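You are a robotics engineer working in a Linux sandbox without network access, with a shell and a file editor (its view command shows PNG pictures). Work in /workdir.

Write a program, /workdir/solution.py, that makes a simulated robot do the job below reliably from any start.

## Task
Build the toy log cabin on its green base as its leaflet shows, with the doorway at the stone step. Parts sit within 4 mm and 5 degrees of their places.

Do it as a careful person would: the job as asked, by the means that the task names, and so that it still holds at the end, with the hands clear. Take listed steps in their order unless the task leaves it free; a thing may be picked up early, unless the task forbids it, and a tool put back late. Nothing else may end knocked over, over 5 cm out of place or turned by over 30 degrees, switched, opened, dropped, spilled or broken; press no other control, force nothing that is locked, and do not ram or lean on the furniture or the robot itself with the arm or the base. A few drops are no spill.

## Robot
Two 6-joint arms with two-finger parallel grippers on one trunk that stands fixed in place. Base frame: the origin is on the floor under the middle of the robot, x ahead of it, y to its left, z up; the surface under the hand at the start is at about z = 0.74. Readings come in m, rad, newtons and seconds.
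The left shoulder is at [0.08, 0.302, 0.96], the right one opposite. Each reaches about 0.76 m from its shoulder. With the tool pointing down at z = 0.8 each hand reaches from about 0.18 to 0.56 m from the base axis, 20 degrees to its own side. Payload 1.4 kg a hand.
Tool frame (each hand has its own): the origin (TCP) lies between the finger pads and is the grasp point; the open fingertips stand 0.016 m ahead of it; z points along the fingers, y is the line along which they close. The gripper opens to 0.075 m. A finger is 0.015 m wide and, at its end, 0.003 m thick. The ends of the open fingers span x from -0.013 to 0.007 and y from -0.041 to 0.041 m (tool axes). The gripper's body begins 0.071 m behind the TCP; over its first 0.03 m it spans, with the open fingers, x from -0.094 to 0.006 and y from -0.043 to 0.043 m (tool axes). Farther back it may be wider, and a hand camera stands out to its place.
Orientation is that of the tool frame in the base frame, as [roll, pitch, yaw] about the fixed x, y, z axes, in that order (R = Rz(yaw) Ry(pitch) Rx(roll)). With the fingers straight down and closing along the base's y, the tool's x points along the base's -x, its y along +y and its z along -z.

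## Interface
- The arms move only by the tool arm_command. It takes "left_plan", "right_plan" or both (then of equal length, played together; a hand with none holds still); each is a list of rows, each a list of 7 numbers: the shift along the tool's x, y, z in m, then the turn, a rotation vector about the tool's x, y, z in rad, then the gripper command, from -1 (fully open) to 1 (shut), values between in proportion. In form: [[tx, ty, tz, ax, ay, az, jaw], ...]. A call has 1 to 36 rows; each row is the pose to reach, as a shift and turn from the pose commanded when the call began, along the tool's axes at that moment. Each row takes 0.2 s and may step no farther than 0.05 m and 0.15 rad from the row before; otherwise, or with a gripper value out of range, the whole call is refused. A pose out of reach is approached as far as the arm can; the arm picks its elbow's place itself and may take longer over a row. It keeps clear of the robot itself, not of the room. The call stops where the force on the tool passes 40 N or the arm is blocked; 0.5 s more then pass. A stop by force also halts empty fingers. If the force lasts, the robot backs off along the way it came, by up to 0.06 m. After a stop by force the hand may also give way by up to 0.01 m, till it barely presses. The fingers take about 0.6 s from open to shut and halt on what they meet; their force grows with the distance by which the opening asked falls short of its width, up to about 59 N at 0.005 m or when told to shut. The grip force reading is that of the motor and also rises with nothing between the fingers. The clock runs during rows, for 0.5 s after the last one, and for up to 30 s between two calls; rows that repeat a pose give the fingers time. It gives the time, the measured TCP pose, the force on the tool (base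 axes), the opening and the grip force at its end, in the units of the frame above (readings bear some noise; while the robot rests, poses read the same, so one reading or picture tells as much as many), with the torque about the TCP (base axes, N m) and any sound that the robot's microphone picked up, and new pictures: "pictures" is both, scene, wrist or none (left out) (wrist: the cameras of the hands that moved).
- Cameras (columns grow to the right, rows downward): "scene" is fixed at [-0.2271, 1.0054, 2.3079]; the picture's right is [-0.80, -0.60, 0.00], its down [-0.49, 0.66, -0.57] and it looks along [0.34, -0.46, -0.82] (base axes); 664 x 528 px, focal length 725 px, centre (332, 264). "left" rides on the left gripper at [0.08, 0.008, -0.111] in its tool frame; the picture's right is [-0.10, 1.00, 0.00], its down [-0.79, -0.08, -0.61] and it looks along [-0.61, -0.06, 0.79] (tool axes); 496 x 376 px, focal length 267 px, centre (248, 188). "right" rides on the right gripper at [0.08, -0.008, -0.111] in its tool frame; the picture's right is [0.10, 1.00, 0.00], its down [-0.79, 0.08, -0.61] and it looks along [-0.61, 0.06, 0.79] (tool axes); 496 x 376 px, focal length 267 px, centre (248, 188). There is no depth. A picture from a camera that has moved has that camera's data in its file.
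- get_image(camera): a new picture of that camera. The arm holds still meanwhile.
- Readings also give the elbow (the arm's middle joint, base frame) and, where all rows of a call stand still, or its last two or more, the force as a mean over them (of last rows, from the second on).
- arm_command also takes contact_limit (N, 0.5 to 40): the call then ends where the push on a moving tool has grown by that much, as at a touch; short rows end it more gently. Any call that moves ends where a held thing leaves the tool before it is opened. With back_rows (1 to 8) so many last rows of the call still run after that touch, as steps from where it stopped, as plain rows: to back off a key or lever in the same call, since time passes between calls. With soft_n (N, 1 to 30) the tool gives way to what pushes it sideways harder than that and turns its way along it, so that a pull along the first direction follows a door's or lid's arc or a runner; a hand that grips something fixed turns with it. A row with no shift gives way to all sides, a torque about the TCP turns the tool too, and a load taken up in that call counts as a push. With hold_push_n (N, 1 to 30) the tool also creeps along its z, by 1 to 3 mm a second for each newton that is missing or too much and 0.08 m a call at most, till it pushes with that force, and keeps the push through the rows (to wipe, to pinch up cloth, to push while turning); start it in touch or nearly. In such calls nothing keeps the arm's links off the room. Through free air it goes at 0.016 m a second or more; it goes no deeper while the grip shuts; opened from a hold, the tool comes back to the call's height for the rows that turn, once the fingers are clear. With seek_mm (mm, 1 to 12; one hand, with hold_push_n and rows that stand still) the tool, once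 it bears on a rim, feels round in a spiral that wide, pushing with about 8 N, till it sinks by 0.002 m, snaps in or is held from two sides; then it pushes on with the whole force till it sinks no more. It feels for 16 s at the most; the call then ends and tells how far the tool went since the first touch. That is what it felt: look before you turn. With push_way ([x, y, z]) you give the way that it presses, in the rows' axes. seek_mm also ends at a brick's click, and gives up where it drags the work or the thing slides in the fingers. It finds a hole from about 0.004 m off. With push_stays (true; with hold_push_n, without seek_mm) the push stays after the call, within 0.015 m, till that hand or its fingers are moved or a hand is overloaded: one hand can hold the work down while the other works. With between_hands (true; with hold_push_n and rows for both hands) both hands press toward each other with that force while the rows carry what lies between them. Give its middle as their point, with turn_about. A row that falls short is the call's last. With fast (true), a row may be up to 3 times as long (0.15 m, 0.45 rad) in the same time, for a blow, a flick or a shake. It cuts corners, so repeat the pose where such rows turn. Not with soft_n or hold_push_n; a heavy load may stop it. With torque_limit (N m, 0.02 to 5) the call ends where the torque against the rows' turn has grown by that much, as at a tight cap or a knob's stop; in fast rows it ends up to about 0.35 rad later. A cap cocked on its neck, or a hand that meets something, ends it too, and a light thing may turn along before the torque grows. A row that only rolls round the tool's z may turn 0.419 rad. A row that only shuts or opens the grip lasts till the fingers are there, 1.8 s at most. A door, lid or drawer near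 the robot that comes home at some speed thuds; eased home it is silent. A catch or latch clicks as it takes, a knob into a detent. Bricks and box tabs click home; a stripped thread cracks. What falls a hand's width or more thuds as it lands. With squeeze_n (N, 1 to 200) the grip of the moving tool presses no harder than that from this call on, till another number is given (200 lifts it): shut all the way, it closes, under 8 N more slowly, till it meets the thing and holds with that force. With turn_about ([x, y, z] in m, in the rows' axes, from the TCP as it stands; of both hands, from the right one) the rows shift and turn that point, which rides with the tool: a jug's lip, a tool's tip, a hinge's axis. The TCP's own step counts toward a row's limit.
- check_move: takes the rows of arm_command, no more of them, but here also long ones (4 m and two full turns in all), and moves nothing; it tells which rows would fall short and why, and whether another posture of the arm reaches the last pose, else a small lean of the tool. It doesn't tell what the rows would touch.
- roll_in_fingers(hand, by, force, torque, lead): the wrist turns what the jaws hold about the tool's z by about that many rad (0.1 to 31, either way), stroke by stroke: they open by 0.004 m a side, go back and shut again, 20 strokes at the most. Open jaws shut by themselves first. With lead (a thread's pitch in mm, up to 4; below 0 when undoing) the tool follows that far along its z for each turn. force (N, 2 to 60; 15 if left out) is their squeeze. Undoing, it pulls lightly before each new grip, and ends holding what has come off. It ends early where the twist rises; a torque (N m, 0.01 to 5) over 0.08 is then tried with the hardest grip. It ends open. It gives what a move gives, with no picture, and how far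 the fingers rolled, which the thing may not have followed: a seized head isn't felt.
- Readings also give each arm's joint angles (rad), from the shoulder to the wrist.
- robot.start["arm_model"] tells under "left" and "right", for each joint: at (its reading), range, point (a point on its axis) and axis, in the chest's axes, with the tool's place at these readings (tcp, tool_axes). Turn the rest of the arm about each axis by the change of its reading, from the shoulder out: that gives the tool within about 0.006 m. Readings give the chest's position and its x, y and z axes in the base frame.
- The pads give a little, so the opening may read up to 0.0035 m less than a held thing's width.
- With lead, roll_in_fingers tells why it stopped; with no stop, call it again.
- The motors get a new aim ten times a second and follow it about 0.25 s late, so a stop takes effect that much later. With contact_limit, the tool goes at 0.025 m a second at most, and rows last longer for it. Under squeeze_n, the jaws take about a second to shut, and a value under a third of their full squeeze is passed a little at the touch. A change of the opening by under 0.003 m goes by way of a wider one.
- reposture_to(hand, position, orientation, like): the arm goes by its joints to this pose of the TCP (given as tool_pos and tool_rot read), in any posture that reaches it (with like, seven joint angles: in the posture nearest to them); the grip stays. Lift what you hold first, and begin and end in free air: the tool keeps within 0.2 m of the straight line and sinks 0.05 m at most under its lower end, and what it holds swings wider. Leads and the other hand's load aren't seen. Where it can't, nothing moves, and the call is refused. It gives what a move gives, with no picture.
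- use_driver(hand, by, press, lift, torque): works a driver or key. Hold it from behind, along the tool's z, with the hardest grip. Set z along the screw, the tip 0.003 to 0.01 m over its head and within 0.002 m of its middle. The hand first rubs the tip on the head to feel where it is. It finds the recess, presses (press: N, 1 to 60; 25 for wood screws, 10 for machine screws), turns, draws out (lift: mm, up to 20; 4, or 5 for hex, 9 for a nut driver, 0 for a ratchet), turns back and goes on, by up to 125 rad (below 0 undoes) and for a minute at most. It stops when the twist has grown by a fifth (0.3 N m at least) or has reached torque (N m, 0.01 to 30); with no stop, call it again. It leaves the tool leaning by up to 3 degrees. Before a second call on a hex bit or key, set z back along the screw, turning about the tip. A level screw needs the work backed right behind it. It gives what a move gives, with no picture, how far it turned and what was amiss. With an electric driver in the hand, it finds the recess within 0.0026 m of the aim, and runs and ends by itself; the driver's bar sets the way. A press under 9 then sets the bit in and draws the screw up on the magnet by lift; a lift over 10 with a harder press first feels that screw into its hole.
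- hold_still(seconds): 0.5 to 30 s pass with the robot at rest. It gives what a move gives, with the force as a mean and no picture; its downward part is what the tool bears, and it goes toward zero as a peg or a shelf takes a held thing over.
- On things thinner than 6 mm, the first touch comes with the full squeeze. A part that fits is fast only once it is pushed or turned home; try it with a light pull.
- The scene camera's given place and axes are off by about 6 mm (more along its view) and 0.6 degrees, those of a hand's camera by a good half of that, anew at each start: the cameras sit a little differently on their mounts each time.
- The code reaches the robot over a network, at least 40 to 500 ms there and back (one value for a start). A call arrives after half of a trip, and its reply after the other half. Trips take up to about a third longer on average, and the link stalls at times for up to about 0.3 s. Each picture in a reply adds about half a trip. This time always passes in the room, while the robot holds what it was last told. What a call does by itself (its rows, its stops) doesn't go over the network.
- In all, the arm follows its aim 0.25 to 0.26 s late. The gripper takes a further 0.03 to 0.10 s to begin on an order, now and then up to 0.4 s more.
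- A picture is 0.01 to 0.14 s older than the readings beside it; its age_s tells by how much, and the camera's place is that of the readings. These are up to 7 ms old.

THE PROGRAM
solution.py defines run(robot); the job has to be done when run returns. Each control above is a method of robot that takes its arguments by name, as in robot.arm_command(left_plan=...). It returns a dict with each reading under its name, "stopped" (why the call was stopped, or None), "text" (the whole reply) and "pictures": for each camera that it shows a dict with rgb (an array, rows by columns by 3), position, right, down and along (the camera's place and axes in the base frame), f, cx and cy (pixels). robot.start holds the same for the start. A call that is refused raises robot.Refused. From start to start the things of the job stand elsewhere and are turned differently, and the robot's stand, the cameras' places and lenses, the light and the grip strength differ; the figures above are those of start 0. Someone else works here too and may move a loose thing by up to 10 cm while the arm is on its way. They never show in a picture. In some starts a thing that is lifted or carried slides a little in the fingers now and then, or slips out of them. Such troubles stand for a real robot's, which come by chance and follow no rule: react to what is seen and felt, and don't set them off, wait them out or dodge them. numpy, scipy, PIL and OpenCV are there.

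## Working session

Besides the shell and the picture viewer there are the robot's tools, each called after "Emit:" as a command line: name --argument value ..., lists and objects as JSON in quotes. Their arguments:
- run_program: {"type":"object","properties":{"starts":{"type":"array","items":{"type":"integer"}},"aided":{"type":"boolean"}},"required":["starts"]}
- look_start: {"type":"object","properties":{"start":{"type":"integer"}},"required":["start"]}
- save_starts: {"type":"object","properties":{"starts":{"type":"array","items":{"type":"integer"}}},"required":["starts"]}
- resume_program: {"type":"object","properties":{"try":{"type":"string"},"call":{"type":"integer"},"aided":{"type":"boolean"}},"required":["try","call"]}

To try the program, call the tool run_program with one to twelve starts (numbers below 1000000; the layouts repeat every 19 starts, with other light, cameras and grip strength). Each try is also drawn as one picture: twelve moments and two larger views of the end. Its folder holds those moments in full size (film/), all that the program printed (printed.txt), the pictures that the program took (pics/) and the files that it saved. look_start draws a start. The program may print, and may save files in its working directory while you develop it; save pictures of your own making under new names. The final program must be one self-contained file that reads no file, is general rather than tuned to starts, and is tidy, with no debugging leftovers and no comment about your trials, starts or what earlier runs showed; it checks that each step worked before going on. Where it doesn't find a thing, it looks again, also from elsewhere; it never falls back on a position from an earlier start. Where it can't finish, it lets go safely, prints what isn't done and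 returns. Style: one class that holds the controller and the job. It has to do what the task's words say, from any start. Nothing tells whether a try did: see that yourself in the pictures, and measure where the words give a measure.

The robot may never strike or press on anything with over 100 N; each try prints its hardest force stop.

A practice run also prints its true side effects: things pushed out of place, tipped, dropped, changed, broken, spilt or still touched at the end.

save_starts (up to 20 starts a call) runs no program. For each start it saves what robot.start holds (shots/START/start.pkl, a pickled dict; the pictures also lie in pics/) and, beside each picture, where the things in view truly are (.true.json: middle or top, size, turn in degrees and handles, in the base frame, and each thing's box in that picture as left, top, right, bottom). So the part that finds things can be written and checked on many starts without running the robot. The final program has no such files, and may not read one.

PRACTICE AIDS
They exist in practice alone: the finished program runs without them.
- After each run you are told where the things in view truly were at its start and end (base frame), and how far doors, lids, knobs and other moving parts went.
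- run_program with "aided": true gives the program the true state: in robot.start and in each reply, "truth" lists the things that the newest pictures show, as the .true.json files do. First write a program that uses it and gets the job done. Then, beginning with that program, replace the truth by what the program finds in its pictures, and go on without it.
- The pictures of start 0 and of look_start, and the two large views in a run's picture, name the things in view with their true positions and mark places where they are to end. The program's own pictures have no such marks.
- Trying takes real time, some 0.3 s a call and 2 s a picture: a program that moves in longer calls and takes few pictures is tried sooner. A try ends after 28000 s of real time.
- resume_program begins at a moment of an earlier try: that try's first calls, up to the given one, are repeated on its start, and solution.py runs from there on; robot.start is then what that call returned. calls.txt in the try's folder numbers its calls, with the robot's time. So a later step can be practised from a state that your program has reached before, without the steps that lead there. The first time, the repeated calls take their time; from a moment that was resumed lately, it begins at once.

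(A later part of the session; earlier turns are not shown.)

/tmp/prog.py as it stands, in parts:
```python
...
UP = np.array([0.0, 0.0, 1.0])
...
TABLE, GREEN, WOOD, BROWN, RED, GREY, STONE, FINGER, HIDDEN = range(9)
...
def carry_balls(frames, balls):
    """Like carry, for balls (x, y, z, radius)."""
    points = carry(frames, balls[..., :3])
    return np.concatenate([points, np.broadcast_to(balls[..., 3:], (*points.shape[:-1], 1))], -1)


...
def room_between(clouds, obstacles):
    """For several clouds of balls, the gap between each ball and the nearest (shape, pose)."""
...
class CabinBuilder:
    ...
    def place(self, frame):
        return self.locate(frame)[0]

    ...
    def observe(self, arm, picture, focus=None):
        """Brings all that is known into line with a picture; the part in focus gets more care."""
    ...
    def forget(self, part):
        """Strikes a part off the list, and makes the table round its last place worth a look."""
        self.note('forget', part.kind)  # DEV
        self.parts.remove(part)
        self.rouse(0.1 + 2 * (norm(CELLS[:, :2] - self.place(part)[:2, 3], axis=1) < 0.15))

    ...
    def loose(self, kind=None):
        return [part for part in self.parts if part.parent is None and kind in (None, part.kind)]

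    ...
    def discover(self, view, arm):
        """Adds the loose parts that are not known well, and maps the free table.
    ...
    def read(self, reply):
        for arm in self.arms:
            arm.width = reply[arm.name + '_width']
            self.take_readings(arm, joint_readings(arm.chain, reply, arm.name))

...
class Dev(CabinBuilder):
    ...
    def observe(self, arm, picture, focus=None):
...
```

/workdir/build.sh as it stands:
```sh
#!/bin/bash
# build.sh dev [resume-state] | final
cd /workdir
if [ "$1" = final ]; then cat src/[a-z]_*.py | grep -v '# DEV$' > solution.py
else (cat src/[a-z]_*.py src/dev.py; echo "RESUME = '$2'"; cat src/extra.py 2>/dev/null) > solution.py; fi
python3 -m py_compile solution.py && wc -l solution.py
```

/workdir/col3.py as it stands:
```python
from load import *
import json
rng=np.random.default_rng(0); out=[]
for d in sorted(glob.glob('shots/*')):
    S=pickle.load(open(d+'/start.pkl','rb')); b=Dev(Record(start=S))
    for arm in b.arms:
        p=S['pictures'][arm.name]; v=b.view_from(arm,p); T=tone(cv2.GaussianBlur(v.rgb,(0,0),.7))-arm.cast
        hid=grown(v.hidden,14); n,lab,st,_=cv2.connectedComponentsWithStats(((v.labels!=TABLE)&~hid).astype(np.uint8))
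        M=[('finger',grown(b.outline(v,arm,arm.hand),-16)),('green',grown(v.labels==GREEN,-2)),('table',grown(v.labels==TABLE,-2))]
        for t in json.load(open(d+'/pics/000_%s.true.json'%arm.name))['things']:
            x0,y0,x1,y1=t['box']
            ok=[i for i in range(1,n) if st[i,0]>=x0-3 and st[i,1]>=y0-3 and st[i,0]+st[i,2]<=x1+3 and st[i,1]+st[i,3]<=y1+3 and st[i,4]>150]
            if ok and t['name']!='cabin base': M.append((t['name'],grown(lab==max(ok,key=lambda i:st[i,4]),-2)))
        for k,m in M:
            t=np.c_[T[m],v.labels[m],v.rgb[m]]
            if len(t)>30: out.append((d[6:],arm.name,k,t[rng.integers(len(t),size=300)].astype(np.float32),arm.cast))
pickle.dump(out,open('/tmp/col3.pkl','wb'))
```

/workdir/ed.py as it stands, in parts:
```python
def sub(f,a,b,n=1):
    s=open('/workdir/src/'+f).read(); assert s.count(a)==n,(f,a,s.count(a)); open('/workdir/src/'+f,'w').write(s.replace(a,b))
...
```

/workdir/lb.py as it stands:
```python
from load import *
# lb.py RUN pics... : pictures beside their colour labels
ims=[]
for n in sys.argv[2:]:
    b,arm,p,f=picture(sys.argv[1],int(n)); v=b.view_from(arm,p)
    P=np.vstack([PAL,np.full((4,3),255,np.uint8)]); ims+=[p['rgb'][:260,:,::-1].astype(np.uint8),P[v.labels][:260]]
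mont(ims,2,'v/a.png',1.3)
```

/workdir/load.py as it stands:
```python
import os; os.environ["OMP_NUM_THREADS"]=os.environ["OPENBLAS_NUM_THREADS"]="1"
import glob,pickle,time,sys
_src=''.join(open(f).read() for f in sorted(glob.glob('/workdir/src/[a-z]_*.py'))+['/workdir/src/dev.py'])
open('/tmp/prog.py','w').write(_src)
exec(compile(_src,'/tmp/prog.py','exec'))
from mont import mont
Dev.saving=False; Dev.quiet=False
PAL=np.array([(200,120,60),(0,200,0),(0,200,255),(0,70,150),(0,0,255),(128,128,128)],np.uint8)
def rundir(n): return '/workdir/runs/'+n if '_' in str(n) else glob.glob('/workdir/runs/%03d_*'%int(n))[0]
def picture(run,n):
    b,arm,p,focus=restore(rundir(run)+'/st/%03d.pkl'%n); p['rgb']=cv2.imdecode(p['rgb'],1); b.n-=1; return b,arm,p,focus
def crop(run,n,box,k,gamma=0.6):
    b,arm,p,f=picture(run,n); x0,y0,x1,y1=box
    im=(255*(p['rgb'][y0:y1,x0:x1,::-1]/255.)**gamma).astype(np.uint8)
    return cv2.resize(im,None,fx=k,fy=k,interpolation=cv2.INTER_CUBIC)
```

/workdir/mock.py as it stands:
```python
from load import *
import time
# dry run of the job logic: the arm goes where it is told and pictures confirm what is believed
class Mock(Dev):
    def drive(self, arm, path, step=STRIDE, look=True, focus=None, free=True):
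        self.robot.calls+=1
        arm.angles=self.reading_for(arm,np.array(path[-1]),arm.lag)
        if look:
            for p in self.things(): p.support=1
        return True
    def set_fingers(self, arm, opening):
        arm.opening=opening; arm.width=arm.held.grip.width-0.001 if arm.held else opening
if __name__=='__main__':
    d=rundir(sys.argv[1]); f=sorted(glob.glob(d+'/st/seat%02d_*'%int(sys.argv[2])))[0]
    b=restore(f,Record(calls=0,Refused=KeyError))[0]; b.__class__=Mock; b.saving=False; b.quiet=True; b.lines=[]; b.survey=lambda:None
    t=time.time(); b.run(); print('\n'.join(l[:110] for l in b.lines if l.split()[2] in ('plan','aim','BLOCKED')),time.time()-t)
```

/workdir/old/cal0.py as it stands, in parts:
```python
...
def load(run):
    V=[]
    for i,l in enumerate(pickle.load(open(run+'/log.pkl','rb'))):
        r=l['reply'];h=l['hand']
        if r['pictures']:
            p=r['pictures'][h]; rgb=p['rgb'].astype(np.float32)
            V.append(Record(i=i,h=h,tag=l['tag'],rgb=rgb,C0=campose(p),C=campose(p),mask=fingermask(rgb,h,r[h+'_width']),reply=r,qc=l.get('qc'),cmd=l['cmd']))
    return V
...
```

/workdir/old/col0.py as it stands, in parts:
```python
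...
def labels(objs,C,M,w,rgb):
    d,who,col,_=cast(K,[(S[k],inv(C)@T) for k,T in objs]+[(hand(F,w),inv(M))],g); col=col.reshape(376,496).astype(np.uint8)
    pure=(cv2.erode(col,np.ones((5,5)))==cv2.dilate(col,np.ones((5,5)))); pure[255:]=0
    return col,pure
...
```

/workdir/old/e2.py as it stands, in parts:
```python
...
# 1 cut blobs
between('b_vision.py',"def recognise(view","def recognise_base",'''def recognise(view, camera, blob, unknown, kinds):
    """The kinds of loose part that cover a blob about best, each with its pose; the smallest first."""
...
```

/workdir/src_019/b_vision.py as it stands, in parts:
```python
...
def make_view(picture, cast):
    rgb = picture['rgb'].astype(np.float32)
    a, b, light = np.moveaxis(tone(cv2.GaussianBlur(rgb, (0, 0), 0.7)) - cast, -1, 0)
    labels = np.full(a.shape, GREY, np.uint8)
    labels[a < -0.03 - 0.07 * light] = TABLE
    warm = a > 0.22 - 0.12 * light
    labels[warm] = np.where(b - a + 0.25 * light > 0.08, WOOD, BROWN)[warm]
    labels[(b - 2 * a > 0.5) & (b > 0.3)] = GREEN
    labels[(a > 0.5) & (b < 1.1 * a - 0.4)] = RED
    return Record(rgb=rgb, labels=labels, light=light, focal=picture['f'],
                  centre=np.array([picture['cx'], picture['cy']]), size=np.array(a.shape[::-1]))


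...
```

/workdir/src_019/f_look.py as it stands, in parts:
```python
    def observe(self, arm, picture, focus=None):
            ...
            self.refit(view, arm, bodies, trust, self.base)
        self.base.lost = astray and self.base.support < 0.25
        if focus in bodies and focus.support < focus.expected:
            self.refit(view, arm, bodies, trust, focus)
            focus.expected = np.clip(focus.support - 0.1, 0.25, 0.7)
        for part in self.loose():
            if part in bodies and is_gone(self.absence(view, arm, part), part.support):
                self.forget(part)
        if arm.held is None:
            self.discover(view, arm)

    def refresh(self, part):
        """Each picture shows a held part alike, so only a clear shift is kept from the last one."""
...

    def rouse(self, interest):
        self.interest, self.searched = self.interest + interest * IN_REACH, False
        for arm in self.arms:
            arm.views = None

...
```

```bash
cd /workdir && sed -i "s/            x0,y0,x1,y1=t\['box'\]/            if 'box' not in t: continue\n            x0,y0,x1,y1=t['box']/" col3.py && python3 -c "
import json;d=json.load(open('shots/57/pics/000_left.true.json'));print(d.keys());print(d['things'][:3])" && time python3 col3.py && python3 col4.py
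```

```text
dict_keys(['time_s', 'things'])
[{'name': 'cabin base', 'centre': [0.345, 0.111, 0.756], 'size': [0.22, 0.19, 0.032], 'yaw': 86.0, 'tilt': 0, 'foot_top_z': [0.74, 0.772], 'box': [6, 27, 230, 181]}, {'name': 'short log', 'centre': [0.348, 0.514, 0.75], 'size': [0.054, 0.021, 0.019], 'yaw': -112.0, 'tilt': 0, 'foot_top_z': [0.74, 0.759], 'box': [447, 73, 496, 105]}, {'name': 'short log', 'centre': [0.283, 0.512, 0.75], 'size': [0.054, 0.021, 0.019], 'yaw': -173.0, 'tilt': 0, 'foot_top_z': [0.74, 0.759], 'box': [479, 0, 496, 57]}]
log 118 mean [0.    0.    0.877 0.093 0.    0.03 ] max [0.   0.   0.98 0.19 0.   0.67]
[(np.float64(0.11), '1034', 'right', [-0.01, 0.02, 4.9]), (np.float64(0.12), '1008', 'right', [-0.0, -0.01, 5.15]), (np.float64(0.13), '1035', 'right', [0.01, 0.02, 4.88]), (np.float64(0.14), '1002', 'right', [0.06, 0.01, 5.25]), (np.float64(0.18), '1007', 'right', [-0.0, 0.02, 5.22]), (np.float64(0.21), '1022', 'right', [-0.01, 0.06, 5.25]), (np.float64(0.25), '18', 'right', [0.02, 0.04, 5.21]), (np.float64(0.67), '1027', 'right', [-0.04, -0.01, 5.45])]
brown 56 mean [0.    0.    0.    0.989 0.    0.011] max [0.   0.   0.   1.   0.   0.11]
roof panel 64 mean [0.    0.    0.    0.002 0.998 0.   ] max [0.   0.   0.   0.04 1.   0.  ]
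real	0m8.605s
user	0m7.845s
sys	0m0.440s
/workdir/col4.py:8: RuntimeWarning: Mean of empty slice.
  A=np.array([r[0] for r in rows]); print(K,len(A),'mean',A.mean(0).round(3),'max',A.max(0).round(2))
numpy/_core/_methods.py:144: RuntimeWarning: invalid value encountered in scalar divide
  ret = ret.dtype.type(ret / rcount)
Traceback (most recent call last):
  File "/workdir/col4.py", line 8, in <module>
    A=np.array([r[0] for r in rows]); print(K,len(A),'mean',A.mean(0).round(3),'max',A.max(0).round(2))
                                                                                     ~~~~~^^^
ValueError: zero-size array to reduction operation maximum which has no identity
```

```bash
cd /workdir && sed -i "s/^    A=np.array(\[r\[0\] for r in rows\]);/    if not rows: continue\n    A=np.array([r[0] for r in rows]);/" col4.py && python3 col4.py
```

```text
log 118 mean [0.    0.    0.877 0.093 0.    0.03 ] max [0.   0.   0.98 0.19 0.   0.67]
[(np.float64(0.11), '1034', 'right', [-0.01, 0.02, 4.9]), (np.float64(0.12), '1008', 'right', [-0.0, -0.01, 5.15]), (np.float64(0.13), '1035', 'right', [0.01, 0.02, 4.88]), (np.float64(0.14), '1002', 'right', [0.06, 0.01, 5.25]), (np.float64(0.18), '1007', 'right', [-0.0, 0.02, 5.22]), (np.float64(0.21), '1022', 'right', [-0.01, 0.06, 5.25]), (np.float64(0.25), '18', 'right', [0.02, 0.04, 5.21]), (np.float64(0.67), '1027', 'right', [-0.04, -0.01, 5.45])]
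brown 56 mean [0.    0.    0.    0.989 0.    0.011] max [0.   0.   0.   1.   0.   0.11]
roof panel 64 mean [0.    0.    0.    0.002 0.998 0.   ] max [0.   0.   0.   0.04 1.   0.  ]
finger 118 mean [0.058 0.003 0.137 0.016 0.007 0.78 ] max [0.19 0.02 0.35 0.04 0.05 0.89]
green 118 mean [0. 1. 0. 0. 0. 0.] max [0. 1. 0. 0. 0. 0.]
table 118 mean [1. 0. 0. 0. 0. 0.] max [1. 0. 0. 0. 0. 0.]
```

View /workdir/v/a.png

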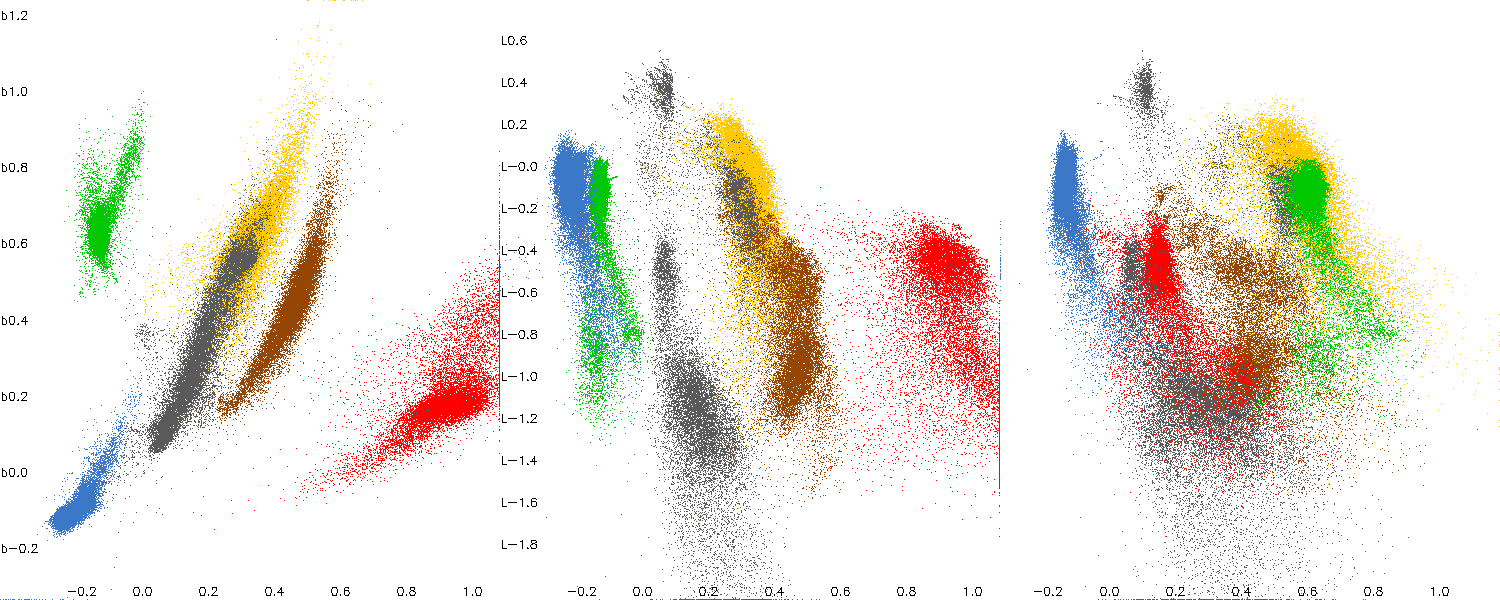

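```bash
cd /workdir && cat > /tmp/t.py <<'E'
import pickle,numpy as np
np.set_printoptions(precision=2,suppress=True,linewidth=200)
D=pickle.load(open('/tmp/col3.pkl','rb'))
C={(r,c):cast for r,c,k,t,cast in D}
print(np.percentile([c[2] for c in C.values()],[0,5,25,50,75,95,100]))
for key in sorted(C,key=lambda k:-C[k][2])[:8]+[('57','left'),('57','right')]:
    print(key,C[key])
    for K in ('log','green','table','gab','roof'):
        t=[t for r,c,k,t,_ in D if (r,c)==key and K in k]
        if t:
            t=np.vstack(t)
            if K=='log': t=t[t[:,2]>np.percentile(t[:,2],60)]
            print('   ',K,np.median(t,0),np.percentile(t[:,0],[5,95]),np.percentile(t[:,1],[5,95]))
E
python3 /tmp/t.py
python3 - <<'E'
import cv2,numpy as np
ims=[cv2.imread('/workdir/shots/%s/pics/000_%s.png'%k) for k in (('1027','right'),('57','left'),('57','right'))]
cv2.imwrite('/workdir/v/a.png',np.hstack(ims))
E
```

```text
[4.67 4.81 4.92 5.   5.08 5.21 5.45]
('1027', 'right') [-0.04 -0.01  5.45]
    log [  0.04   0.48   0.     5.   255.   254.   156.  ] [0.04 0.1 ] [0.37 0.55]
    green [ -0.09   0.55  -0.06   1.   224.   254.   143.  ] [-0.16 -0.05] [0.48 0.61]
    table [ -0.18  -0.11  -0.04   0.   171.   218.   247.  ] [-0.23 -0.  ] [-0.14  0.17]
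    gab [  0.44   0.37  -0.81   3.   137.    83.    52.  ] [0.28 0.57] [0.16 0.61]
('1002', 'right') [0.06 0.01 5.25]
    log [  0.3    0.6   -0.05   2.   251.   172.    89.  ] [0.11 0.36] [0.43 0.69]
    green [ -0.11   0.62  -0.08   1.   191.   201.   104.  ] [-0.12 -0.09] [0.59 0.71]
    table [ -0.18  -0.09  -0.16   0.   134.   154.   168.  ] [-0.22 -0.07] [-0.12  0.06]
    gab [  0.48   0.46  -0.84   3.   111.    60.    35.  ] [0.43 0.53] [0.33 0.53]
    roof [  0.89   0.18  -0.47   4.   194.    71.    57.5 ] [0.74 1.05] [0.06 0.26]
('1022', 'right') [-0.01  0.06  5.25]
    log [  0.22   0.56   0.05   2.   255.   206.   108.  ] [0.1  0.28] [0.44 0.64]
    green [ -0.1    0.63  -0.07   1.   186.   208.   101.  ] [-0.1  -0.01] [0.6  0.86]
    table [ -0.19  -0.1   -0.13   0.   134.   164.   170.  ] [-0.22 -0.11] [-0.12  0.05]
    gab [  0.42   0.35  -0.47   3.   157.   101.    62.5 ] [0.32 0.51] [0.22 0.5 ]
('1009', 'right') [-0.05 -0.02  5.22]
    log [  0.33   0.6   -0.05   2.   231.   173.    95.  ] [0.24 0.37] [0.43 0.67]
    green [ -0.1    0.62  -0.12   1.   163.5  193.   103.  ] [-0.12 -0.05] [0.58 0.72]
    table [ -0.19  -0.1   -0.09   0.   125.   162.   183.  ] [-0.22 -0.12] [-0.13 -0.02]
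    gab [  0.48   0.41  -0.81   3.   105.5   65.    43.  ] [0.43 0.53] [0.29 0.52]
    roof [  0.91   0.17  -0.48   4.   176.    70.    61.5 ] [0.72 0.99] [0.05 0.19]
('1007', 'right') [-0.    0.02  5.22]
    log [  0.24   0.59   0.07   2.   255.   199.   108.  ] [0.12 0.34] [0.42 0.67]
    green [ -0.09   0.65  -0.1    1.   176.   192.5   97.5 ] [-0.1   0.01] [0.61 0.87]
    table [ -0.18  -0.1   -0.08   0.   135.   162.   176.5 ] [-0.21 -0.09] [-0.12  0.04]
    gab [ 0.48  0.42 -0.95  3.   91.   54.   33.  ] [0.43 0.52] [0.32 0.59]
    roof [  0.91   0.17  -0.49   4.   178.5   68.    55.  ] [0.65 0.98] [0.01 0.23]
('18', 'right') [0.02 0.04 5.21]
    log [  0.22   0.57   0.08   2.   255.   199.   107.  ] [0.13 0.29] [0.44 0.65]
    green [ -0.1    0.62  -0.05   1.   184.   200.   101.  ] [-0.11 -0.09] [0.58 0.65]
    table [ -0.19  -0.1   -0.06   0.   139.   165.   176.  ] [-0.22 -0.08] [-0.12  0.03]
    gab [ 0.46  0.39 -0.93  3.   95.   54.   32.  ] [0.4  0.53] [0.27 0.53]
    roof [  0.91   0.17  -0.45   4.   189.    70.    56.  ] [0.78 1.09] [0.09 0.25]
('57', 'left') [0.01 0.   5.21]
    log [  0.28   0.56   0.03   2.   251.   184.   103.  ] [0.16 0.35] [0.42 0.69]
    green [ -0.1    0.63  -0.13   1.   167.   183.    95.  ] [-0.11  0.01] [0.6  0.93]
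    table [ -0.19  -0.1   -0.06   0.   134.   162.   180.  ] [-0.22 -0.11] [-0.12 -0.01]
    roof [  0.92   0.19  -0.61   4.   158.5   59.    47.  ] [0.78 1.02] [0.08 0.26]
('13', 'right') [0.03 0.01 5.2 ]
    log [  0.32   0.57  -0.05   2.   236.   164.    89.  ] [0.18 0.39] [0.43 0.7 ]
    green [ -0.11   0.62  -0.08   1.   176.   191.5  100.  ] [-0.12 -0.05] [0.59 0.73]
    table [ -0.18  -0.09  -0.17   0.   123.   146.5  160.5 ] [-0.22 -0.11] [-0.12  0.01]
    roof [  0.96   0.33  -0.94   4.   115.    38.    25.  ] [0.82 1.18] [0.14 0.49]
('57', 'left') [0.01 0.   5.21]
    log [  0.28   0.56   0.03   2.   251.   184.   103.  ] [0.16 0.35] [0.42 0.69]
    green [ -0.1    0.63  -0.13   1.   167.   183.    95.  ] [-0.11  0.01] [0.6  0.93]
    table [ -0.19  -0.1   -0.06   0.   134.   162.   180.  ] [-0.22 -0.11] [-0.12 -0.01]
    roof [  0.92   0.19  -0.61   4.   158.5   59.    47.  ] [0.78 1.02] [0.08 0.26]
('57', 'right') [0.   0.01 5.06]
    log [  0.31   0.59  -0.01   2.   208.   149.    78.  ] [0.22 0.38] [0.47 0.7 ]
    green [ -0.1    0.64  -0.1    1.   147.5  163.5   83.  ] [-0.11  0.02] [0.6  0.94]
    table [ -0.18  -0.09  -0.08   0.   114.   138.   149.  ] [-0.22 -0.09] [-0.12  0.05]
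    gab [ 0.48  0.43 -0.92  3.   78.   46.   28.  ] [0.45 0.53] [0.37 0.58]
    roof [  0.9    0.14  -0.62   4.   127.    46.    37.  ] [0.77 1.09] [0.05 0.21]
```

View /workdir/v/a.png

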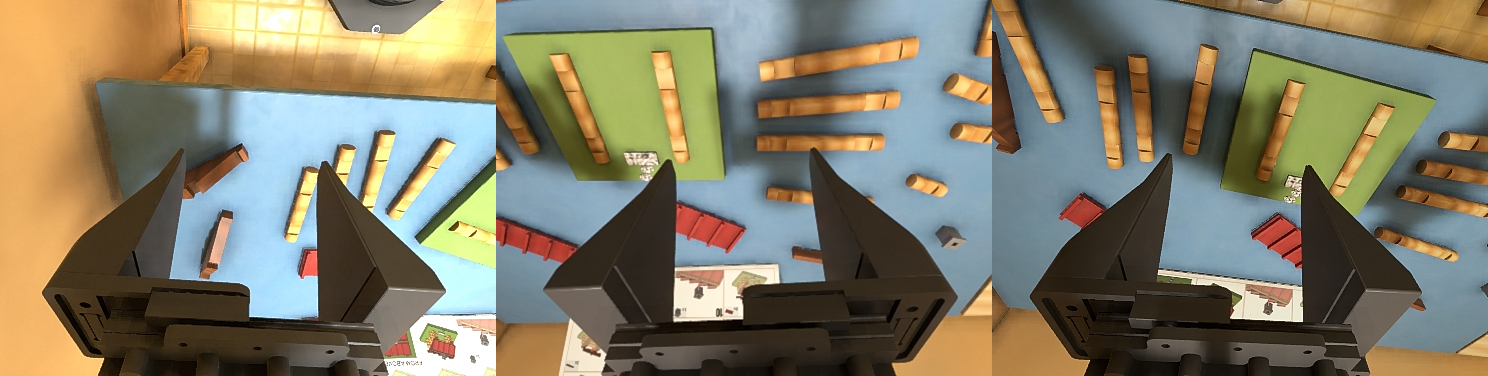

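```bash
cd /workdir && cat > /tmp/e.py <<'E'
from ed import *
sub('b_vision',"    warm = a > 0.22 - 0.12 * light\n","    warm = (a > 0.22 - 0.12 * light) | ((b > 0.33) & (light > -0.4))\n")
sub('b_vision',"    labels[(b - 2 * a > 0.5) & (b > 0.3)] = GREEN\n","    labels[(b - 2 * a > 0.5) & (b > 0.3) & (rgb[..., 0] < 248)] = GREEN\n")
sub('f_look',"""        if arm.held is None:
            self.discover(view, arm)
""","""        if arm.held is None:
            self.discover(view, arm)
        self.weed_out()
""")
sub('f_look',"""    def rouse(self, interest):""","""    def weed_out(self):
        \"\"\"Of two loose parts that would take up the same room, forgets the shorter or the less sure one.\"\"\"
        kept = []
        for part in sorted(self.loose(), key=lambda part: (part.solid.high[0], part.support), reverse=True):
            core = np.linspace(-0.7, 0.7, 5)[:, None] * part.solid.high * [1, 0, 0] + (part.solid.low[2] + 0.008) * UP
            if room_between(carry_balls(self.place(part), np.c_[core, np.zeros(5)])[None], kept).min() < -0.003:
                self.forget(part)
            else:
                kept.append((part.solid, self.place(part)))

    def rouse(self, interest):""")
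E
cat ed.py; python3 -c "
import sys; sys.path.insert(0,'/workdir'); exec(open('/tmp/e.py').read())" && ./build.sh dev && python3 col3.py && python3 col4.py && cat lb.py mock.py load.py
```

```text
def sub(f,a,b,n=1):
    s=open('/workdir/src/'+f).read(); assert s.count(a)==n,(f,a,s.count(a)); open('/workdir/src/'+f,'w').write(s.replace(a,b))
def between(f,a,z,b):
    s=open('/workdir/src/'+f).read(); assert s.count(a)==1,(f,a,s.count(a)); i=s.index(a); j=s.index(z,i) if z else len(s)
    open('/workdir/src/'+f,'w').write(s[:i]+b+s[j:])Traceback (most recent call last):
  File "<string>", line 2, in <module>
    import sys; sys.path.insert(0,'/workdir'); exec(open('/tmp/e.py').read())
                                               ~~~~^^^^^^^^^^^^^^^^^^^^^^^^^^
  File "<string>", line 2, in <module>
    import sys; sys.path.insert(0,'/workdir'); exec(open('/tmp/e.py').read())
  File "/workdir/ed.py", line 2, in sub
    s=open('/workdir/src/'+f).read(); assert s.count(a)==n,(f,a,s.count(a)); open('/workdir/src/'+f,'w').write(s.replace(a,b))
      ~~~~^^^^^^^^^^^^^^^^^^^
FileNotFoundError: [Errno 2] No such file or directory: '/workdir/src/b_vision'
```

```bash
cd /workdir && sed -i "s/'b_vision'/'b_vision.py'/; s/'f_look'/'f_look.py'/" /tmp/e.py && PYTHONPATH=. python3 /tmp/e.py && ./build.sh dev && python3 col3.py && python3 col4.py && cat mock.py load.py; du -sh runs; df -h /workdir | tail -1
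```

```text
2039 solution.py
log 118 mean [0.    0.    0.892 0.093 0.    0.014] max [0.   0.   0.98 0.19 0.   0.13]
[(np.float64(0.04), '1005', 'right', [-0.01, -0.03, 5.16]), (np.float64(0.05), '8', 'right', [-0.02, -0.02, 4.9]), (np.float64(0.05), '0', 'right', [0.01, 0.01, 4.95]), (np.float64(0.05), '18', 'right', [0.02, 0.04, 5.21]), (np.float64(0.06), '1027', 'right', [-0.04, -0.01, 5.45]), (np.float64(0.07), '10', 'left', [-0.09, -0.01, 5.02]), (np.float64(0.11), '1034', 'right', [-0.01, 0.02, 4.9]), (np.float64(0.13), '1035', 'right', [0.01, 0.02, 4.88])]
brown 56 mean [0.    0.    0.    0.989 0.    0.011] max [0.   0.   0.   1.   0.   0.11]
roof panel 64 mean [0.    0.    0.    0.002 0.998 0.   ] max [0.   0.   0.   0.04 1.   0.  ]
finger 118 mean [0.058 0.003 0.149 0.017 0.007 0.767] max [0.19 0.02 0.35 0.04 0.05 0.88]
green 118 mean [0. 1. 0. 0. 0. 0.] max [0. 1. 0. 0. 0. 0.]
table 118 mean [1. 0. 0. 0. 0. 0.] max [1. 0. 0. 0. 0. 0.]
from load import *
import time
# dry run of the job logic: the arm goes where it is told and pictures confirm what is believed
class Mock(Dev):
    def drive(self, arm, path, step=STRIDE, look=True, focus=None, free=True):
        self.robot.calls+=1
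        arm.angles=self.reading_for(arm,np.array(path[-1]),arm.lag)
        if look:
            for p in self.things(): p.support=1
        return True
    def set_fingers(self, arm, opening):
        arm.opening=opening; arm.width=arm.held.grip.width-0.001 if arm.held else opening
if __name__=='__main__':
    d=rundir(sys.argv[1]); f=sorted(glob.glob(d+'/st/seat%02d_*'%int(sys.argv[2])))[0]
    b=restore(f,Record(calls=0,Refused=KeyError))[0]; b.__class__=Mock; b.saving=False; b.quiet=True; b.lines=[]; b.survey=lambda:None
    t=time.time(); b.run(); print('\n'.join(l[:110] for l in b.lines if l.split()[2] in ('plan','aim','BLOCKED')),time.time()-t)
import os; os.environ["OMP_NUM_THREADS"]=os.environ["OPENBLAS_NUM_THREADS"]="1"
import glob,pickle,time,sys
_src=''.join(open(f).read() for f in sorted(glob.glob('/workdir/src/[a-z]_*.py'))+['/workdir/src/dev.py'])
open('/tmp/prog.py','w').write(_src)
exec(compile(_src,'/tmp/prog.py','exec'))
from mont import mont
Dev.saving=False; Dev.quiet=False
PAL=np.array([(200,120,60),(0,200,0),(0,200,255),(0,70,150),(0,0,255),(128,128,128)],np.uint8)
def rundir(n): return '/workdir/runs/'+n if '_' in str(n) else glob.glob('/workdir/runs/%03d_*'%int(n))[0]
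def picture(run,n):
    b,arm,p,focus=restore(rundir(run)+'/st/%03d.pkl'%n); p['rgb']=cv2.imdecode(p['rgb'],1); b.n-=1; return b,arm,p,focus
def crop(run,n,box,k,gamma=0.6):
    b,arm,p,f=picture(run,n); x0,y0,x1,y1=box
    im=(255*(p['rgb'][y0:y1,x0:x1,::-1]/255.)**gamma).astype(np.uint8)
    return cv2.resize(im,None,fx=k,fy=k,interpolation=cv2.INTER_CUBIC)
1.9G	runs
/dev/vda        252G  3.6G   78G   5% /
```

```bash
cd /workdir && du -sh runs/* | sort -h | tail -8; ls runs | tr '\n' ' '; cat > /tmp/t.py <<'E'
from load import *
r=sorted(glob.glob('runs/015_*'))[0][5:]
for n in (12,20,30):
    b,arm,p,f=picture(r,n); b.quiet=True; k=len(b.parts); b.observe(arm,p,f); t=time.time(); b.weed_out(); print(k,len(b.parts),time.time()-t)
E
PYTHONPATH=. python3 /tmp/t.py
```

```text
138M	runs/015_start4
169M	runs/015_start11
202M	runs/015_start12
212M	runs/015_start27
230M	runs/015_start0
244M	runs/015_start25
257M	runs/015_start20
369M	runs/015_start22
002_start6 003_start10 004_start10 005_start9 006_start9 007_start13 008_start5 009_start5 010_start5 011_start5 012_start3 012_start5 013_start1 013_start3 013_start6 013_start8 014_start1 015_start0 015_start11 015_start12 015_start20 015_start22 015_start25 015_start27 015_start4 016_start27 017_start14 017_start15 017_start16 017_start17 017_start18 017_start2 017_start28 017_start29 017_start30 017_start32 017_start46 017_start7 018_start38 018_start39 018_start40 018_start41 018_start42 018_start43 018_start44 018_start48 018_start49 018_start50 018_start52 018_start54 019_start57 019_start58 019_start59 019_start60 019_start61 019_start62 019_start63 019_start64 019_start65 019_start68 019_start69 019_start71 Traceback (most recent call last):
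  File "/tmp/t.py", line 1, in <module>
    from load import *
  File "/workdir/load.py", line 5, in <module>
    exec(compile(_src,'/tmp/prog.py','exec'))
    ~~~~^^^^^^^^^^^^^^^^^^^^^^^^^^^^^^^^^^^^^
  File "/tmp/prog.py", line 13, in <module>
    import cv2
ModuleNotFoundError: No module named 'cv2'
```

```bash
cd /workdir && cp /tmp/t.py t.py && python3 t.py; rm -rf runs/015_start{22,20,25,0,27,12}/{st,pics,film}; du -sh runs
```

```text
18 18 0.009339094161987305
18 18 0.007767677307128906
18 18 0.006680488586425781
386M	runs
```

Emit:
run_program --starts '[60,64,57,1027,61,63]'

```text
start 60: the program ran to its end; ended at 1614 s after 746 calls; force stops 0; side effects: none; picture: runs/022_start60/film.png
truly, at the start (base frame, m): cabin base middle [0.447, -0.019, 0.756], turned -97.0 degrees; short log middle [0.384, 0.445, 0.75], turned 72.0 degrees; short log middle [0.315, 0.369, 0.75], turned -63.0 degrees; long log middle [0.342, 0.229, 0.75], turned -89.0 degrees; medium log middle [0.401, -0.197, 0.75], turned 6.0 degrees; medium log middle [0.365, -0.256, 0.75], turned 4.0 degrees; short log middle [0.579, 0.448, 0.75], turned 108.0 degrees; short log middle [0.603, 0.345, 0.75], turned 134.0 degrees; long log middle [0.395, 0.216, 0.75], turned -98.0 degrees; medium log middle [0.415, -0.31, 0.75], turned 8.0 degrees; medium log middle [0.385, -0.367, 0.75], turned 10.0 degrees; long log middle [0.451, 0.241, 0.75], turned -83.0 degrees; long log middle [0.566, 0.257, 0.75], turned -26.0 degrees; gable middle [0.371, -0.432, 0.765], turned -78.0 degrees; roof panel middle [0.63, -0.432, 0.749], turned -71.0 degrees; gable middle [0.354, -0.55, 0.765], turned 26.0 degrees
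truly, at the end (base frame, m): cabin base middle [0.448, -0.019, 0.756], turned -97.0 degrees; short log middle [0.411, -0.069, 0.772], turned 83.0 degrees; short log middle [0.424, 0.039, 0.772], turned -97.0 degrees; long log middle [0.42, -0.015, 0.811], turned 83.0 degrees; medium log middle [0.464, 0.034, 0.782], turned -7.0 degrees; medium log middle [0.453, -0.075, 0.802], turned -6.0 degrees; short log middle [0.425, 0.039, 0.792], turned 83.0 degrees; short log middle [0.412, -0.07, 0.792], turned 83.0 degrees; long log middle [0.497, -0.025, 0.772], turned -97.0 degrees; medium log middle [0.451, -0.075, 0.782], turned -7.0 degrees; medium log middle [0.465, 0.034, 0.802], turned -7.0 degrees; long log middle [0.498, -0.025, 0.792], turned -97.0 degrees; long log middle [0.499, -0.025, 0.811], turned -97.0 degrees; gable middle [0.466, 0.034, 0.837], turned -95.0 degrees; roof panel middle [0.498, -0.025, 0.847], turned -96.0 degrees; gable middle [0.453, -0.076, 0.837], turned 83.0 degrees
pictures 297 calls 746 clock 1614.1 real 1980 parts 18

start 64: the program ran to its end; ended at 934 s after 450 calls; force stops 0; side effects: none; picture: runs/022_start64/film.png
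truly, at the start (base frame, m): cabin base middle [0.413, 0.0, 0.756], turned 90.0 degrees; short log middle [0.353, 0.501, 0.75], turned 136.0 degrees; short log middle [0.393, 0.419, 0.75], turned -115.0 degrees; long log middle [0.345, 0.276, 0.75], turned 92.0 degrees; medium log middle [0.436, -0.165, 0.75], turned -1.0 degrees; medium log middle [0.382, -0.214, 0.75], turned 3.0 degrees; short log middle [0.564, 0.394, 0.75], turned 161.0 degrees; short log middle [0.578, 0.501, 0.75], turned -139.0 degrees; long log middle [0.403, 0.222, 0.75], turned -84.0 degrees; medium log middle [0.374, -0.26, 0.75], turned -177.0 degrees; medium log middle [0.413, -0.319, 0.75], turned 9.0 degrees; long log middle [0.557, 0.241, 0.75], turned -82.0 degrees; long log middle [0.452, 0.282, 0.75], turned -87.0 degrees; gable middle [0.621, -0.341, 0.765], turned -91.0 degrees; roof panel middle [0.57, -0.225, 0.749], turned 81.0 degrees; gable middle [0.453, -0.383, 0.765], turned 92.0 degrees
truly, at the end (base frame, m): cabin base middle [0.413, 0.0, 0.756], turned 90.0 degrees; short log middle [0.442, 0.056, 0.792], turned 89.0 degrees; short log middle [0.443, 0.055, 0.772], turned -89.0 degrees; long log middle [0.362, 0.001, 0.792], turned -90.0 degrees; medium log middle [0.402, -0.054, 0.782], turned 0.0 degrees; medium log middle [0.402, 0.056, 0.782], turned 0.0 degrees; short log middle [0.442, -0.055, 0.772], turned 89.0 degrees; short log middle [0.442, -0.054, 0.792], turned 90.0 degrees; long log middle [0.362, 0.002, 0.811], turned 90.0 degrees; medium log middle [0.402, -0.054, 0.802], turned 180.0 degrees; medium log middle [0.402, 0.056, 0.802], turned 0.0 degrees; long log middle [0.442, 0.0, 0.811], turned 90.0 degrees; long log middle [0.362, 0.0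, 0.772], turned 90.0 degrees; gable middle [0.401, -0.054, 0.837], turned -90.0 degrees; roof panel middle [0.44, 0.0, 0.847], turned 90.0 degrees; gable middle [0.402, 0.057, 0.837], turned 90.0 degrees
pictures 193 calls 450 clock 933.8 real 1188 parts 18

start 57: the program ran to its end; ended at 855 s after 393 calls; force stops 0; side effects: none; picture: runs/022_start57/film.png
truly, at the start (base frame, m): cabin base middle [0.345, 0.111, 0.756], turned 86.0 degrees; short log middle [0.348, 0.514, 0.75], turned -112.0 degrees; short log middle [0.283, 0.512, 0.75], turned -173.0 degrees; long log middle [0.301, 0.356, 0.75], turned -87.0 degrees; medium log middle [0.315, -0.046, 0.75], turned -6.0 degrees; medium log middle [0.338, -0.116, 0.75], turned 2.0 degrees; short log middle [0.406, 0.543, 0.75], turned -103.0 degrees; short log middle [0.488, 0.508, 0.75], turned -114.0 degrees; long log middle [0.351, 0.351, 0.75], turned -91.0 degrees; medium log middle [0.358, -0.158, 0.75], turned -1.0 degrees; medium log middle [0.301, -0.239, 0.75], turned 9.0 degrees; long log middle [0.403, 0.346, 0.75], turned -95.0 degrees; long log middle [0.501, 0.353, 0.75], turned -102.0 degrees; gable middle [0.349, -0.294, 0.765], turned -98.0 degrees; roof panel middle [0.57, -0.181, 0.749], turned -129.0 degrees; gable middle [0.333, -0.392, 0.765], turned 68.0 degrees
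truly, at the end (base frame, m): cabin base middle [0.345, 0.111, 0.756], turned 86.0 degrees; short log middle [0.378, 0.164, 0.772], turned -94.0 degrees; long log middle [0.374, 0.109, 0.811], turned 86.0 degrees; medium log middle [0.331, 0.058, 0.782], turned -4.0 degrees; medium log middle [0.338, 0.167, 0.782], turned -4.0 degrees; short log middle [0.378, 0.164, 0.792], turned -94.0 degrees; long log middle [0.295, 0.115, 0.792], turned 86.0 degrees; medium log middle [0.338, 0.167, 0.802], turned 176.0 degrees; medium log middle [0.331, 0.057, 0.802], turned -4.0 degrees; long log middle [0.295, 0.115, 0.772], turned 86.0 degrees; long log middle [0.294, 0.114, 0.811], turned 86.0 degrees; gable middle [0.337, 0.167, 0.837], turned 86.0 degrees; roof panel middle [0.295, 0.115, 0.847], turned 86.0 degrees; gable middle [0.33, 0.058, 0.837], turned 86.0 degrees; roof panel middle [0.372, 0.109, 0.847], turned 86.0 degrees; ridge beam middle [0.334, 0.113, 0.864], turned -94.0 degrees
pictures 176 calls 393 clock 855.1 real 1044 parts 18

start 1027: the program ran to its end; ended at 1013 s after 457 calls; force stops 0; side effects: none; picture: runs/022_start1027/film.png
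truly, at the start (base frame, m): cabin base middle [0.422, -0.024, 0.756], turned 161.0 degrees; short log middle [0.337, 0.472, 0.75], turned -150.0 degrees; short log middle [0.419, 0.469, 0.75], turned -144.0 degrees; long log middle [0.325, 0.287, 0.75], turned -108.0 degrees; medium log middle [0.379, -0.196, 0.75], turned -12.0 degrees; medium log middle [0.372, -0.264, 0.75], turned 5.0 degrees; short log middle [0.531, 0.359, 0.75], turned -179.0 degrees; short log middle [0.586, 0.47, 0.75], turned -140.0 degrees; long log middle [0.396, 0.2, 0.75], turned -92.0 degrees; medium log middle [0.396, -0.314, 0.75], turned 2.0 degrees; medium log middle [0.432, -0.363, 0.75], turned -5.0 degrees; long log middle [0.452, 0.2, 0.75], turned -89.0 degrees; long log middle [0.543, 0.215, 0.75], turned -83.0 degrees; gable middle [0.524, -0.495, 0.765], turned -105.0 degrees; roof panel middle [0.562, -0.256, 0.749], turned -91.0 degrees; gable middle [0.382, -0.517, 0.765], turned 32.0 degrees
truly, at the end (base frame, m): cabin base middle [0.422, -0.024, 0.756], turned 161.0 degrees; long log middle [0.432, 0.004, 0.811], turned 161.0 degrees; medium log middle [0.471, -0.051, 0.782], turned 71.0 degrees; medium log middle [0.367, -0.016, 0.782], turned 71.0 degrees; short log middle [0.379, 0.022, 0.772], turned -18.0 degrees; short log middle [0.38, 0.021, 0.792], turned 161.0 degrees; long log middle [0.406, -0.071, 0.811], turned -19.0 degrees; medium log middle [0.47, -0.051, 0.802], turned 71.0 degrees; medium log middle [0.367, -0.016, 0.802], turned 71.0 degrees; long log middle [0.406, -0.072, 0.772], turned 161.0 degrees; long log middle [0.406, -0.071, 0.792], turned -18.0 degrees; gable middle [0.471, -0.051, 0.837], turned -19.0 degrees; roof panel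 middle [0.432, 0.004, 0.847], turned -19.0 degrees; gable middle [0.367, -0.015, 0.837], turned 160.0 degrees; roof panel middle [0.405, -0.069, 0.847], turned -19.0 degrees; ridge beam middle [0.42, -0.033, 0.864], turned 161.0 degrees
pictures 190 calls 457 clock 1013.4 real 1263 parts 18

start 61: the program ran to its end; ended at 994 s after 458 calls; force stops 0; side effects: none; picture: runs/022_start61/film.png
truly, at the start (base frame, m): cabin base middle [0.473, -0.102, 0.756], turned -83.0 degrees; short log middle [0.408, 0.301, 0.75], turned -138.0 degrees; short log middle [0.416, 0.414, 0.75], turned 112.0 degrees; long log middle [0.327, 0.195, 0.75], turned -92.0 degrees; medium log middle [0.39, -0.251, 0.75], turned 3.0 degrees; medium log middle [0.402, -0.315, 0.75], turned -2.0 degrees; short log middle [0.48, 0.271, 0.75], turned 116.0 degrees; short log middle [0.642, 0.341, 0.75], turned 100.0 degrees; long log middle [0.4, 0.129, 0.75], turned -80.0 degrees; medium log middle [0.396, -0.364, 0.75], turned -4.0 degrees; medium log middle [0.388, -0.41, 0.75], turned -3.0 degrees; long log middle [0.469, 0.121, 0.75], turned -96.0 degrees; long log middle [0.558, 0.167, 0.75], turned 89.0 degrees; gable middle [0.376, -0.47, 0.765], turned 83.0 degrees; roof panel middle [0.535, -0.325, 0.749], turned -87.0 degrees; gable middle [0.447, -0.575, 0.765], turned -109.0 degrees
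truly, at the end (base frame, m): cabin base middle [0.473, -0.102, 0.756], turned -83.0 degrees; short log middle [0.436, -0.051, 0.772], turned -82.0 degrees; short log middle [0.45, -0.159, 0.792], turned -84.0 degrees; long log middle [0.522, -0.095, 0.792], turned -82.0 degrees; medium log middle [0.476, -0.046, 0.802], turned 7.0 degrees; medium log middle [0.489, -0.155, 0.782], turned 6.0 degrees; short log middle [0.45, -0.159, 0.772], turned 97.0 degrees; short log middle [0.436, -0.05, 0.792], turned 98.0 degrees; long log middle [0.522, -0.095, 0.772], turned -83.0 degrees; medium log middle [0.476, -0.046, 0.782], turned 6.0 degrees; medium log middle [0.49, -0.155, 0.802], turned 7.0 degrees; long log middle [0.523, -0.095, 0.811], turned -82.0 degrees; long log middle [0.443, -0.105, 0.811], turned 97.0 degrees; gable middle [0.49, -0.156, 0.837], turned 97.0 degrees; roof panel middle [0.521, -0.096, 0.847], turned -83.0 degrees; gable middle [0.476, -0.047, 0.837], turned -83.0 degrees
pictures 208 calls 458 clock 993.8 real 1196 parts 18

start 63: the program ran to its end; ended at 1115 s after 454 calls; force stops 0; side effects: none; picture: runs/022_start63/film.png
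truly, at the start (base frame, m): cabin base middle [0.514, -0.03, 0.756], turned 106.0 degrees; short log middle [0.398, 0.397, 0.75], turned 64.0 degrees; short log middle [0.362, 0.293, 0.75], turned -71.0 degrees; long log middle [0.335, 0.068, 0.75], turned -93.0 degrees; medium log middle [0.439, -0.196, 0.75], turned -3.0 degrees; medium log middle [0.433, -0.258, 0.75], turned 0.0 degrees; short log middle [0.463, 0.392, 0.75], turned -61.0 degrees; short log middle [0.624, 0.402, 0.75], turned -79.0 degrees; long log middle [0.416, 0.202, 0.75], turned 95.0 degrees; medium log middle [0.402, -0.296, 0.75], turned 1.0 degrees; medium log middle [0.426, -0.378, 0.75], turned 10.0 degrees; long log middle [0.483, 0.199, 0.75], turned -87.0 degrees; long log middle [0.567, 0.238, 0.75], turned -100.0 degrees; gable middle [0.459, -0.55, 0.765], turned -58.0 degrees; roof panel middle [0.562, -0.292, 0.749], turned -93.0 degrees; gable middle [0.531, -0.465, 0.765], turned -86.0 degrees
truly, at the end (base frame, m): cabin base middle [0.514, -0.03, 0.756], turned 106.0 degrees; short log middle [0.558, -0.075, 0.772], turned -74.0 degrees; long log middle [0.466, -0.044, 0.772], turned -75.0 degrees; medium log middle [0.519, -0.086, 0.782], turned 16.0 degrees; short log middle [0.558, -0.075, 0.792], turned -74.0 degrees; long log middle [0.466, -0.044, 0.792], turned 105.0 degrees; medium log middle [0.519, -0.086, 0.802], turned 16.0 degrees; long log middle [0.542, -0.021, 0.811], turned -75.0 degrees; long log middle [0.465, -0.044, 0.811], turned 105.0 degrees; gable middle [0.489, 0.019, 0.837], turned -74.0 degrees; roof panel middle [0.467, -0.045, 0.847], turned -74.0 degrees; gable middle [0.519, -0.086, 0.837], turned -74.0 degrees; roof panel middle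 [0.541, -0.023, 0.847], turned 106.0 degrees; ridge beam middle [0.504, -0.033, 0.864], turned 106.0 degrees; chimney middle [0.505, -0.033, 0.885], turned -74.0 degrees
pictures 196 calls 454 clock 1114.5 real 1290 parts 18
```

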